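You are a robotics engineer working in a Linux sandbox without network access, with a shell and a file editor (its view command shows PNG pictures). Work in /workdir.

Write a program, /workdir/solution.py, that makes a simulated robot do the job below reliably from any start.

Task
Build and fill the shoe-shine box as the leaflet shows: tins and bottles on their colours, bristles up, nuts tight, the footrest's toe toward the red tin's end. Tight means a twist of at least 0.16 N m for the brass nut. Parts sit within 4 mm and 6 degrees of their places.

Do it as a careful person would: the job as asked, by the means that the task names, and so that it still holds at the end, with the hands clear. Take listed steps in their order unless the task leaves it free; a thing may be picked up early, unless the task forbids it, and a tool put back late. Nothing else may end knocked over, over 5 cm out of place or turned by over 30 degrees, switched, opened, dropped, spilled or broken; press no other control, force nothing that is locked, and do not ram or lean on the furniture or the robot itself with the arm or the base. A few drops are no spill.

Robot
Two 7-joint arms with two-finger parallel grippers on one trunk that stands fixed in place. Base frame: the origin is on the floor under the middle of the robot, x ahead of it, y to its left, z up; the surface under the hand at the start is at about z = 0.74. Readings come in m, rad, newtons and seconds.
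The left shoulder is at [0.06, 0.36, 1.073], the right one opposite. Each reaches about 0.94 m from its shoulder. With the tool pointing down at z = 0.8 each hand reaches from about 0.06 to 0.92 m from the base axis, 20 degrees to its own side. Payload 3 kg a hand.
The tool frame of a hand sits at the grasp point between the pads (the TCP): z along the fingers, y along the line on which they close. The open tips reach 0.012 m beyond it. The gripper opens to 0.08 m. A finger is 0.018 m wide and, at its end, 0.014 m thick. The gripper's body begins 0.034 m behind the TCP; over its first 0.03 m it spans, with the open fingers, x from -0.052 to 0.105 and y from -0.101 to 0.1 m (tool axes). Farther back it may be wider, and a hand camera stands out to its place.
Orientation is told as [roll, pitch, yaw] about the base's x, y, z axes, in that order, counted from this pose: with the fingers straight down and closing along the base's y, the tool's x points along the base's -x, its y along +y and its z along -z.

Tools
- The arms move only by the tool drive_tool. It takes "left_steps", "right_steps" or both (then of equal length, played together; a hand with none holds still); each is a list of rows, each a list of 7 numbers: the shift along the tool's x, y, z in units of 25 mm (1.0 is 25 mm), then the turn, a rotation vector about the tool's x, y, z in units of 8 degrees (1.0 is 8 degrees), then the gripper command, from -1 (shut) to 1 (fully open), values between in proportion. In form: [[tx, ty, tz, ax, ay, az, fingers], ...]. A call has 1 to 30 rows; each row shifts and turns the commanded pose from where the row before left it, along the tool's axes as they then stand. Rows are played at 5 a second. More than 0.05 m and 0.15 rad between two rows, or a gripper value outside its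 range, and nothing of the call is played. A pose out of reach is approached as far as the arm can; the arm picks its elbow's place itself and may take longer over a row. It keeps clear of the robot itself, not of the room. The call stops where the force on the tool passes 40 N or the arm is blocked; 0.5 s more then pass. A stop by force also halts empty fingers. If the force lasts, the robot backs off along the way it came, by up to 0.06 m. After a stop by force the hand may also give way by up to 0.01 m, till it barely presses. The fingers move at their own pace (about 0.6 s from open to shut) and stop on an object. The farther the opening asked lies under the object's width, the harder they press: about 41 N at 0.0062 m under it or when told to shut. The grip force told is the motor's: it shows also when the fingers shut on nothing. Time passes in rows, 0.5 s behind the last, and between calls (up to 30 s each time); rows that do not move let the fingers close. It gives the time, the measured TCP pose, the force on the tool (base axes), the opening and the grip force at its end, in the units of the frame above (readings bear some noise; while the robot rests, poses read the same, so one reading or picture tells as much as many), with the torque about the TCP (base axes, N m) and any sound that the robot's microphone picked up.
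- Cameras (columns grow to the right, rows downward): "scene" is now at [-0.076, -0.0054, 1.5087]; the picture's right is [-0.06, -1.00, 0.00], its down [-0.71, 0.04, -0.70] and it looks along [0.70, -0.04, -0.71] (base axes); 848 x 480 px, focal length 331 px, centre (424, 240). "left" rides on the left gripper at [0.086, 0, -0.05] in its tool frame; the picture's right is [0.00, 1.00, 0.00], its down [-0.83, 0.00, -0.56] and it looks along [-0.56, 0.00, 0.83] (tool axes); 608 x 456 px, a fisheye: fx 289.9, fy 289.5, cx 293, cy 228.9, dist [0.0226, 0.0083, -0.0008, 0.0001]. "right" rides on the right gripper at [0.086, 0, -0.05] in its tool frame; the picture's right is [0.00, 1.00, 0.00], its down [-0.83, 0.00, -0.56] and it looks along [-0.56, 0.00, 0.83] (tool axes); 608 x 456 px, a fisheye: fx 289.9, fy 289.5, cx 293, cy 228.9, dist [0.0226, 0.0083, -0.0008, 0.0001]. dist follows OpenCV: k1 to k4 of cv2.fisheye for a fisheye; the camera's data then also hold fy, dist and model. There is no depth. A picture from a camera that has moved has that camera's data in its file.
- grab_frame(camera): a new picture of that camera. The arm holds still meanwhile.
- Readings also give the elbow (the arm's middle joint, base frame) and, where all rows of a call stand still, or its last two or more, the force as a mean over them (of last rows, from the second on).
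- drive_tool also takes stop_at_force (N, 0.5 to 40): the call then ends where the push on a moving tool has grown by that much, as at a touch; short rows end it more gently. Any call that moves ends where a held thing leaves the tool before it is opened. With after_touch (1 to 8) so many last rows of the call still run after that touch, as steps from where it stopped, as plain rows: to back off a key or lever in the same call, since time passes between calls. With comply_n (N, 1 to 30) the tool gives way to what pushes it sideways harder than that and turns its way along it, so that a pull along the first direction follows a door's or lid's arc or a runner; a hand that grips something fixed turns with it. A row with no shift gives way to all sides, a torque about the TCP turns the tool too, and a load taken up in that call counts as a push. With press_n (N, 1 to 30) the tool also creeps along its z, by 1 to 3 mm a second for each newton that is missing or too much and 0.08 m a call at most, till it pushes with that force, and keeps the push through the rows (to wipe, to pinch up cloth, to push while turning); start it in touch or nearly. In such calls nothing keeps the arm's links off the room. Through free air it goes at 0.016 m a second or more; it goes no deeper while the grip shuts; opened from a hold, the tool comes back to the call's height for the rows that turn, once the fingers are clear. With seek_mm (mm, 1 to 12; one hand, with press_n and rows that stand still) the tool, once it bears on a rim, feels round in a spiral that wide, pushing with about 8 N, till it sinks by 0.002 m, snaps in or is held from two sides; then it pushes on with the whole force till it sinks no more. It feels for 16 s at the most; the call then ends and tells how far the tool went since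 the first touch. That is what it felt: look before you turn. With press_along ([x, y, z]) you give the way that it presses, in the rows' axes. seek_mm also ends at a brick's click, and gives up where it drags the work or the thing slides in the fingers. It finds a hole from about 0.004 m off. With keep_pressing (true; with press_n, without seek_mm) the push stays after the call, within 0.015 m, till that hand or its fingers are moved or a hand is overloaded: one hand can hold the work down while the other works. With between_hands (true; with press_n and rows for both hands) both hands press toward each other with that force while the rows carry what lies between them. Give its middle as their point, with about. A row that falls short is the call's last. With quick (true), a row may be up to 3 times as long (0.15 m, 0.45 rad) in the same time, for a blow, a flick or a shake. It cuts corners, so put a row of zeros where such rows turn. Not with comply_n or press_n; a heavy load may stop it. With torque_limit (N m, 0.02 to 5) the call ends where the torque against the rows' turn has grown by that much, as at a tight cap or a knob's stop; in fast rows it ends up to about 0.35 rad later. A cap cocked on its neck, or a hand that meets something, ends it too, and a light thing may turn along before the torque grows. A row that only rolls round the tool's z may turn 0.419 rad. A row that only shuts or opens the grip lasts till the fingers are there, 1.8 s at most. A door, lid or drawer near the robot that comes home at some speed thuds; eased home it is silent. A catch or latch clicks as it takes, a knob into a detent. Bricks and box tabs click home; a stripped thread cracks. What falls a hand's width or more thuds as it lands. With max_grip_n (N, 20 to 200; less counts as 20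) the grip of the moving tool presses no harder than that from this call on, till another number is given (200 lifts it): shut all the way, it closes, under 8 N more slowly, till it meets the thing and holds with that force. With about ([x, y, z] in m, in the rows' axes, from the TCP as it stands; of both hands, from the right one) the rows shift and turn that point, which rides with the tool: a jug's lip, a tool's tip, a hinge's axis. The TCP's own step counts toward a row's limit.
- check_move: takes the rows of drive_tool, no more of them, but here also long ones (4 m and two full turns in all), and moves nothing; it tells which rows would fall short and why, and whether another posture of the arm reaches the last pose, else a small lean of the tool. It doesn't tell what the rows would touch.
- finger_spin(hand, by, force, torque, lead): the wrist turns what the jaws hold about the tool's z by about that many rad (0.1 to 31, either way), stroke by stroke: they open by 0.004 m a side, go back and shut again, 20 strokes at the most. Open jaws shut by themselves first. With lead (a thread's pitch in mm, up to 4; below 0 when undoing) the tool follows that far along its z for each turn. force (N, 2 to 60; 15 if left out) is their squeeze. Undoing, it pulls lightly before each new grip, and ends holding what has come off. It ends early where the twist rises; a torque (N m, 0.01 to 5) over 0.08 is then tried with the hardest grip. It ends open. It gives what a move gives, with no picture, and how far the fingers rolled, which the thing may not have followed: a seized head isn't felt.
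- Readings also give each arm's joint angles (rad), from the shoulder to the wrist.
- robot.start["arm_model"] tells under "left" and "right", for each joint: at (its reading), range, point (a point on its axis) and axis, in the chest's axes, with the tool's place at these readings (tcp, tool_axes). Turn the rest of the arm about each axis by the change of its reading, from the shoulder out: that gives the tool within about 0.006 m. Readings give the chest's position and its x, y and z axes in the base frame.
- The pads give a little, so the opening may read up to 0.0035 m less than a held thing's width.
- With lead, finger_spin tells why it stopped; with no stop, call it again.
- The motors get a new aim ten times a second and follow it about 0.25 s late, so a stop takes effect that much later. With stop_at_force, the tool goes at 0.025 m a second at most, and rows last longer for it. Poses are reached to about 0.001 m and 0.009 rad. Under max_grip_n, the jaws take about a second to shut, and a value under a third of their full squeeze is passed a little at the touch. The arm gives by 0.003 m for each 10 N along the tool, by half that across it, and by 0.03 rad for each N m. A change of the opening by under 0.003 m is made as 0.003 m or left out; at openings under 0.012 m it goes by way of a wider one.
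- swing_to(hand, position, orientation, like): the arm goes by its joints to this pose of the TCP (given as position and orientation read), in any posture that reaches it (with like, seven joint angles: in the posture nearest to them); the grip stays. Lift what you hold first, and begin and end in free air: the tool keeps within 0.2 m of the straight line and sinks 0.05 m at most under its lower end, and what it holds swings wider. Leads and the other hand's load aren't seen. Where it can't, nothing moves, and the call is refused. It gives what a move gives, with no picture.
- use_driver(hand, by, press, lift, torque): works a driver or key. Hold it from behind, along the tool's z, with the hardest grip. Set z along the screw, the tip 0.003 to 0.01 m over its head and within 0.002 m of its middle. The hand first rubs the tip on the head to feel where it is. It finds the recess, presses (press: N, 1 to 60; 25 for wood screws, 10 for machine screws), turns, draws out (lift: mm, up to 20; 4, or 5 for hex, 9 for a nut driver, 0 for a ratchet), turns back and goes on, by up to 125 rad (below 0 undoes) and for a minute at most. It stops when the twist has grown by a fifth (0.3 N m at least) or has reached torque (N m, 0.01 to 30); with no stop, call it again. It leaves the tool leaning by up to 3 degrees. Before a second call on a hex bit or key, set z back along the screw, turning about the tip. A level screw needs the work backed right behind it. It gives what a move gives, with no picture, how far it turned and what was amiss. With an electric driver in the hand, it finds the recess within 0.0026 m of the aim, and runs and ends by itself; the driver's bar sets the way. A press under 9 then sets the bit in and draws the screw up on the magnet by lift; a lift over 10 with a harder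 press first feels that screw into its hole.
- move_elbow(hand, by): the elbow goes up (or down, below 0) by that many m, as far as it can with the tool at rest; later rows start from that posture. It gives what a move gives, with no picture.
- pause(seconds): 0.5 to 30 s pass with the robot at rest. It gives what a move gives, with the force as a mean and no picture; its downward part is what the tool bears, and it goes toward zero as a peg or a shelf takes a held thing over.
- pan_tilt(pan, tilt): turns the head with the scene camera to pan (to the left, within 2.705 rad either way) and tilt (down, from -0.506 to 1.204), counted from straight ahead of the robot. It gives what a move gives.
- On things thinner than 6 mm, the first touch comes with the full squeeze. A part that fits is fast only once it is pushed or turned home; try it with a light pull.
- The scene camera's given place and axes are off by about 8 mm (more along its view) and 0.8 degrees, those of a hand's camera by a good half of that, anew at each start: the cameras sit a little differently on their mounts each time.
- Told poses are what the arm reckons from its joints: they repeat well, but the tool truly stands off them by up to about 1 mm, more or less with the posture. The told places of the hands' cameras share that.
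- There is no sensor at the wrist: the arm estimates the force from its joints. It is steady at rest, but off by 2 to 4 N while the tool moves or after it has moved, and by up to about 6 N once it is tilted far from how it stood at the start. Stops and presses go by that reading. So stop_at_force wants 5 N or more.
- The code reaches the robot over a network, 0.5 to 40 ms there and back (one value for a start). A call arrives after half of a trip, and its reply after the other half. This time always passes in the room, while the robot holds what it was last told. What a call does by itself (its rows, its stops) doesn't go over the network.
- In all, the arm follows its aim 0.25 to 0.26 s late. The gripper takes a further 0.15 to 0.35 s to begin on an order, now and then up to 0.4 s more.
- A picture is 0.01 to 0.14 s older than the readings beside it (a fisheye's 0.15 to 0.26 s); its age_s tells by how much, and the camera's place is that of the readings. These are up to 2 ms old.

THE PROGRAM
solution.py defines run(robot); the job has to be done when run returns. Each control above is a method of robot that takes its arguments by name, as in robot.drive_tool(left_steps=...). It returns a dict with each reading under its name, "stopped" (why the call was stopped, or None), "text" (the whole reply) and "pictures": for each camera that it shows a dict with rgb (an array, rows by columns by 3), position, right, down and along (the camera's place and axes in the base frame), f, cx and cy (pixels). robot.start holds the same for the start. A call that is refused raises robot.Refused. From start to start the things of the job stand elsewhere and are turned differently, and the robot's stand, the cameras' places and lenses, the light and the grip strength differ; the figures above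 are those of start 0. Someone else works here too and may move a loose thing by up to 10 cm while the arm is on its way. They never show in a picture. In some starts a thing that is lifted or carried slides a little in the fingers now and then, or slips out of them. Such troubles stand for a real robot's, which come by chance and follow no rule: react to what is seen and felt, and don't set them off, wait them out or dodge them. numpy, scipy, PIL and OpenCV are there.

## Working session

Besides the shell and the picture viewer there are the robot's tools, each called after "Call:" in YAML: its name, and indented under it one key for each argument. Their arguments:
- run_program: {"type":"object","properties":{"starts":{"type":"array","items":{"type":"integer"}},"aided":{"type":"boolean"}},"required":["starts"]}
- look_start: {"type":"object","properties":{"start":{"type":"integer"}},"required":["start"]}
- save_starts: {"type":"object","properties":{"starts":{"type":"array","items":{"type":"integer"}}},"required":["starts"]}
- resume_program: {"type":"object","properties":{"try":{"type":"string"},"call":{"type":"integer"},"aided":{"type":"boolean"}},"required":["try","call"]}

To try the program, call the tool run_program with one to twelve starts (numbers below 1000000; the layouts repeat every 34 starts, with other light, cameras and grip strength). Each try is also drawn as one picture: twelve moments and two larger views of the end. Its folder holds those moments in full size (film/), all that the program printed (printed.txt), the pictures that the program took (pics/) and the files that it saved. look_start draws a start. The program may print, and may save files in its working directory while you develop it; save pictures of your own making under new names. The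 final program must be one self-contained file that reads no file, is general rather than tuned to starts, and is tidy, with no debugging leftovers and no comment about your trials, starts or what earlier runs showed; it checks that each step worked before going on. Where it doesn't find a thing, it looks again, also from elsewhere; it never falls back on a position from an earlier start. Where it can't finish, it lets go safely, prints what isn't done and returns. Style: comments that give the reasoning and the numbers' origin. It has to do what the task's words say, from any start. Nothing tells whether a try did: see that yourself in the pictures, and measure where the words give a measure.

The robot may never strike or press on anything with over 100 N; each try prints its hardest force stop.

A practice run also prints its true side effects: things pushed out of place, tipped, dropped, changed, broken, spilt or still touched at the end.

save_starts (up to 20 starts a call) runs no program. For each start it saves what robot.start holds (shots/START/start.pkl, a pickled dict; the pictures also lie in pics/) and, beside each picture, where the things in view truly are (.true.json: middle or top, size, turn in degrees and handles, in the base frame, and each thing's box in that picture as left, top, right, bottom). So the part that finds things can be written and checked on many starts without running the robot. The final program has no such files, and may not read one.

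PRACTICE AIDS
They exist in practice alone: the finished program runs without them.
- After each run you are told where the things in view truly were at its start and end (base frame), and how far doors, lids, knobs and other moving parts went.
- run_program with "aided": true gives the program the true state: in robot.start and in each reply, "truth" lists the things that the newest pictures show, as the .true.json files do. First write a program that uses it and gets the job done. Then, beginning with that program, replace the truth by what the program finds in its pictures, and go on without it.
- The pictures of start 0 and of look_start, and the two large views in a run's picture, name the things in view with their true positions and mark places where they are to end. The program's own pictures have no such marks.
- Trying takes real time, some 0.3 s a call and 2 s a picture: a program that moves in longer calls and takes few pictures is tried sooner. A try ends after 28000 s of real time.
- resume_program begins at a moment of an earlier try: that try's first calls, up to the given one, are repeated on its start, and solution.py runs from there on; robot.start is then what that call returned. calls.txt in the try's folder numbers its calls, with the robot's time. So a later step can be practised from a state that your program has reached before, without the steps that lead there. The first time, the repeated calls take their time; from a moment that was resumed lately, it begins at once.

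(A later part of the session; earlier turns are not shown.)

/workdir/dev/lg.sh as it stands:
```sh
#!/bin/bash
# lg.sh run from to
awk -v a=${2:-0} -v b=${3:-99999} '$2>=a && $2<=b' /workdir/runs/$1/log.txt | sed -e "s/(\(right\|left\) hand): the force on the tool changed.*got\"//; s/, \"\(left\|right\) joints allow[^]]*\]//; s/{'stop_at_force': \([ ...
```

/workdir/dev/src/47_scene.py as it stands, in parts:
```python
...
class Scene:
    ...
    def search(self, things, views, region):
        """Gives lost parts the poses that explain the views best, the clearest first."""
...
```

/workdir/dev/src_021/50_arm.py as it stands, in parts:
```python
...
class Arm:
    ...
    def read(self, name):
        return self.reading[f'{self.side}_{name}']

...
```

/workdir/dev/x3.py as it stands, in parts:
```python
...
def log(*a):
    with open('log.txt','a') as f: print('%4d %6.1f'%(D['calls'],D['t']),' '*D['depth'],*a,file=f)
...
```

Call:
run_program:
  starts: [7]
  aided: true

```text
start 7: the program ran to its end; ended at 1963 s after 836 calls; force stops 0; side effects: shine end on the floor; picture: runs/022_start7/film.png
truly, at the start (base frame, m): side board middle [0.54, 0.21, 0.773], turned -90.0 degrees; end board middle [0.66, 0.165, 0.821], turned -90.0 degrees; side board middle [0.59, 0.21, 0.773], turned -90.0 degrees; end board middle [0.745, 0.265, 0.821], turned -90.0 degrees; pale divider middle [0.49, 0.21, 0.768], turned -90.0 degrees; small black polish tin middle [0.565, -0.305, 0.763], turned -90.0 degrees; small brown polish tin middle [0.565, -0.393, 0.763], turned -90.0 degrees; small red polish tin middle [0.565, -0.481, 0.763], turned -90.0 degrees; white lotion bottle middle [0.638, -0.292, 0.791], turned -138.0 degrees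; blue lotion bottle middle [0.732, -0.314, 0.791], turned -4.0 degrees; round dauber middle [0.851, -0.422, 0.75], turned 89.0 degrees; buffing brush middle [0.717, -0.479, 0.768], turned -67.0 degrees; bridge board middle [0.495, -0.09, 0.769], turned -90.0 degrees; cast footrest middle [0.62, -0.401, 0.769], turned -94.0 degrees; brass nut middle [0.51, -0.406, 0.76], turned 92.0 degrees; brass nut middle [0.486, -0.51, 0.76], turned 127.0 degrees
truly, at the end (base frame, m): side board middle [0.529, -0.023, 0.767], turned -90.0 degrees; side board middle [0.731, -0.092, 0.788], turned -90.0 degrees; end board middle [0.656, -0.218, 0.836], turned -180.0 degrees; pale divider middle [0.656, -0.09, 0.783], turned -90.0 degrees; small black polish tin middle [0.707, -0.369, 0.763], turned -6.0 degrees; small brown polish tin middle [0.707, -0.474, 0.763], turned -70.0 degrees; small red polish tin middle [0.62, -0.163, 0.778], turned -89.0 degrees; white lotion bottle middle [0.638, -0.292, 0.791], turned -138.0 degrees; blue lotion bottle middle [0.732, -0.314, 0.791], turned -4.0 degrees; round dauber middle [0.851, -0.422, 0.75], turned 89.0 degrees; buffing brush middle [0.56, -0.457, 0.766], turned 130.0 degrees; bridge board middle [0.494, -0.09, 0.769], turned -90.0 degrees; cast footrest middle [0.62, -0.401, 0.769], turned -94.0 degrees; brass nut middle [0.51, -0.406, 0.76], turned 92.0 degrees; brass nut middle [0.486, -0.51, 0.76], turned 127.0 degrees
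Trying again: dropped for practice.
Trying again: dropped for practice.
Trying again: the fingers met something on their way to the brush.
Trying again: dropped for practice.
Trying again: dropped for practice.
Trying again: dropped for practice.
Trying again: the left arm was stopped: stopped (left hand): the held thing left the tool; the commanded pose is now the measured one.
Not done: brown tin, black tin, brush, dauber, blue bottle, white bottle, side board, end board, bridge, nut, nut, footrest.
```

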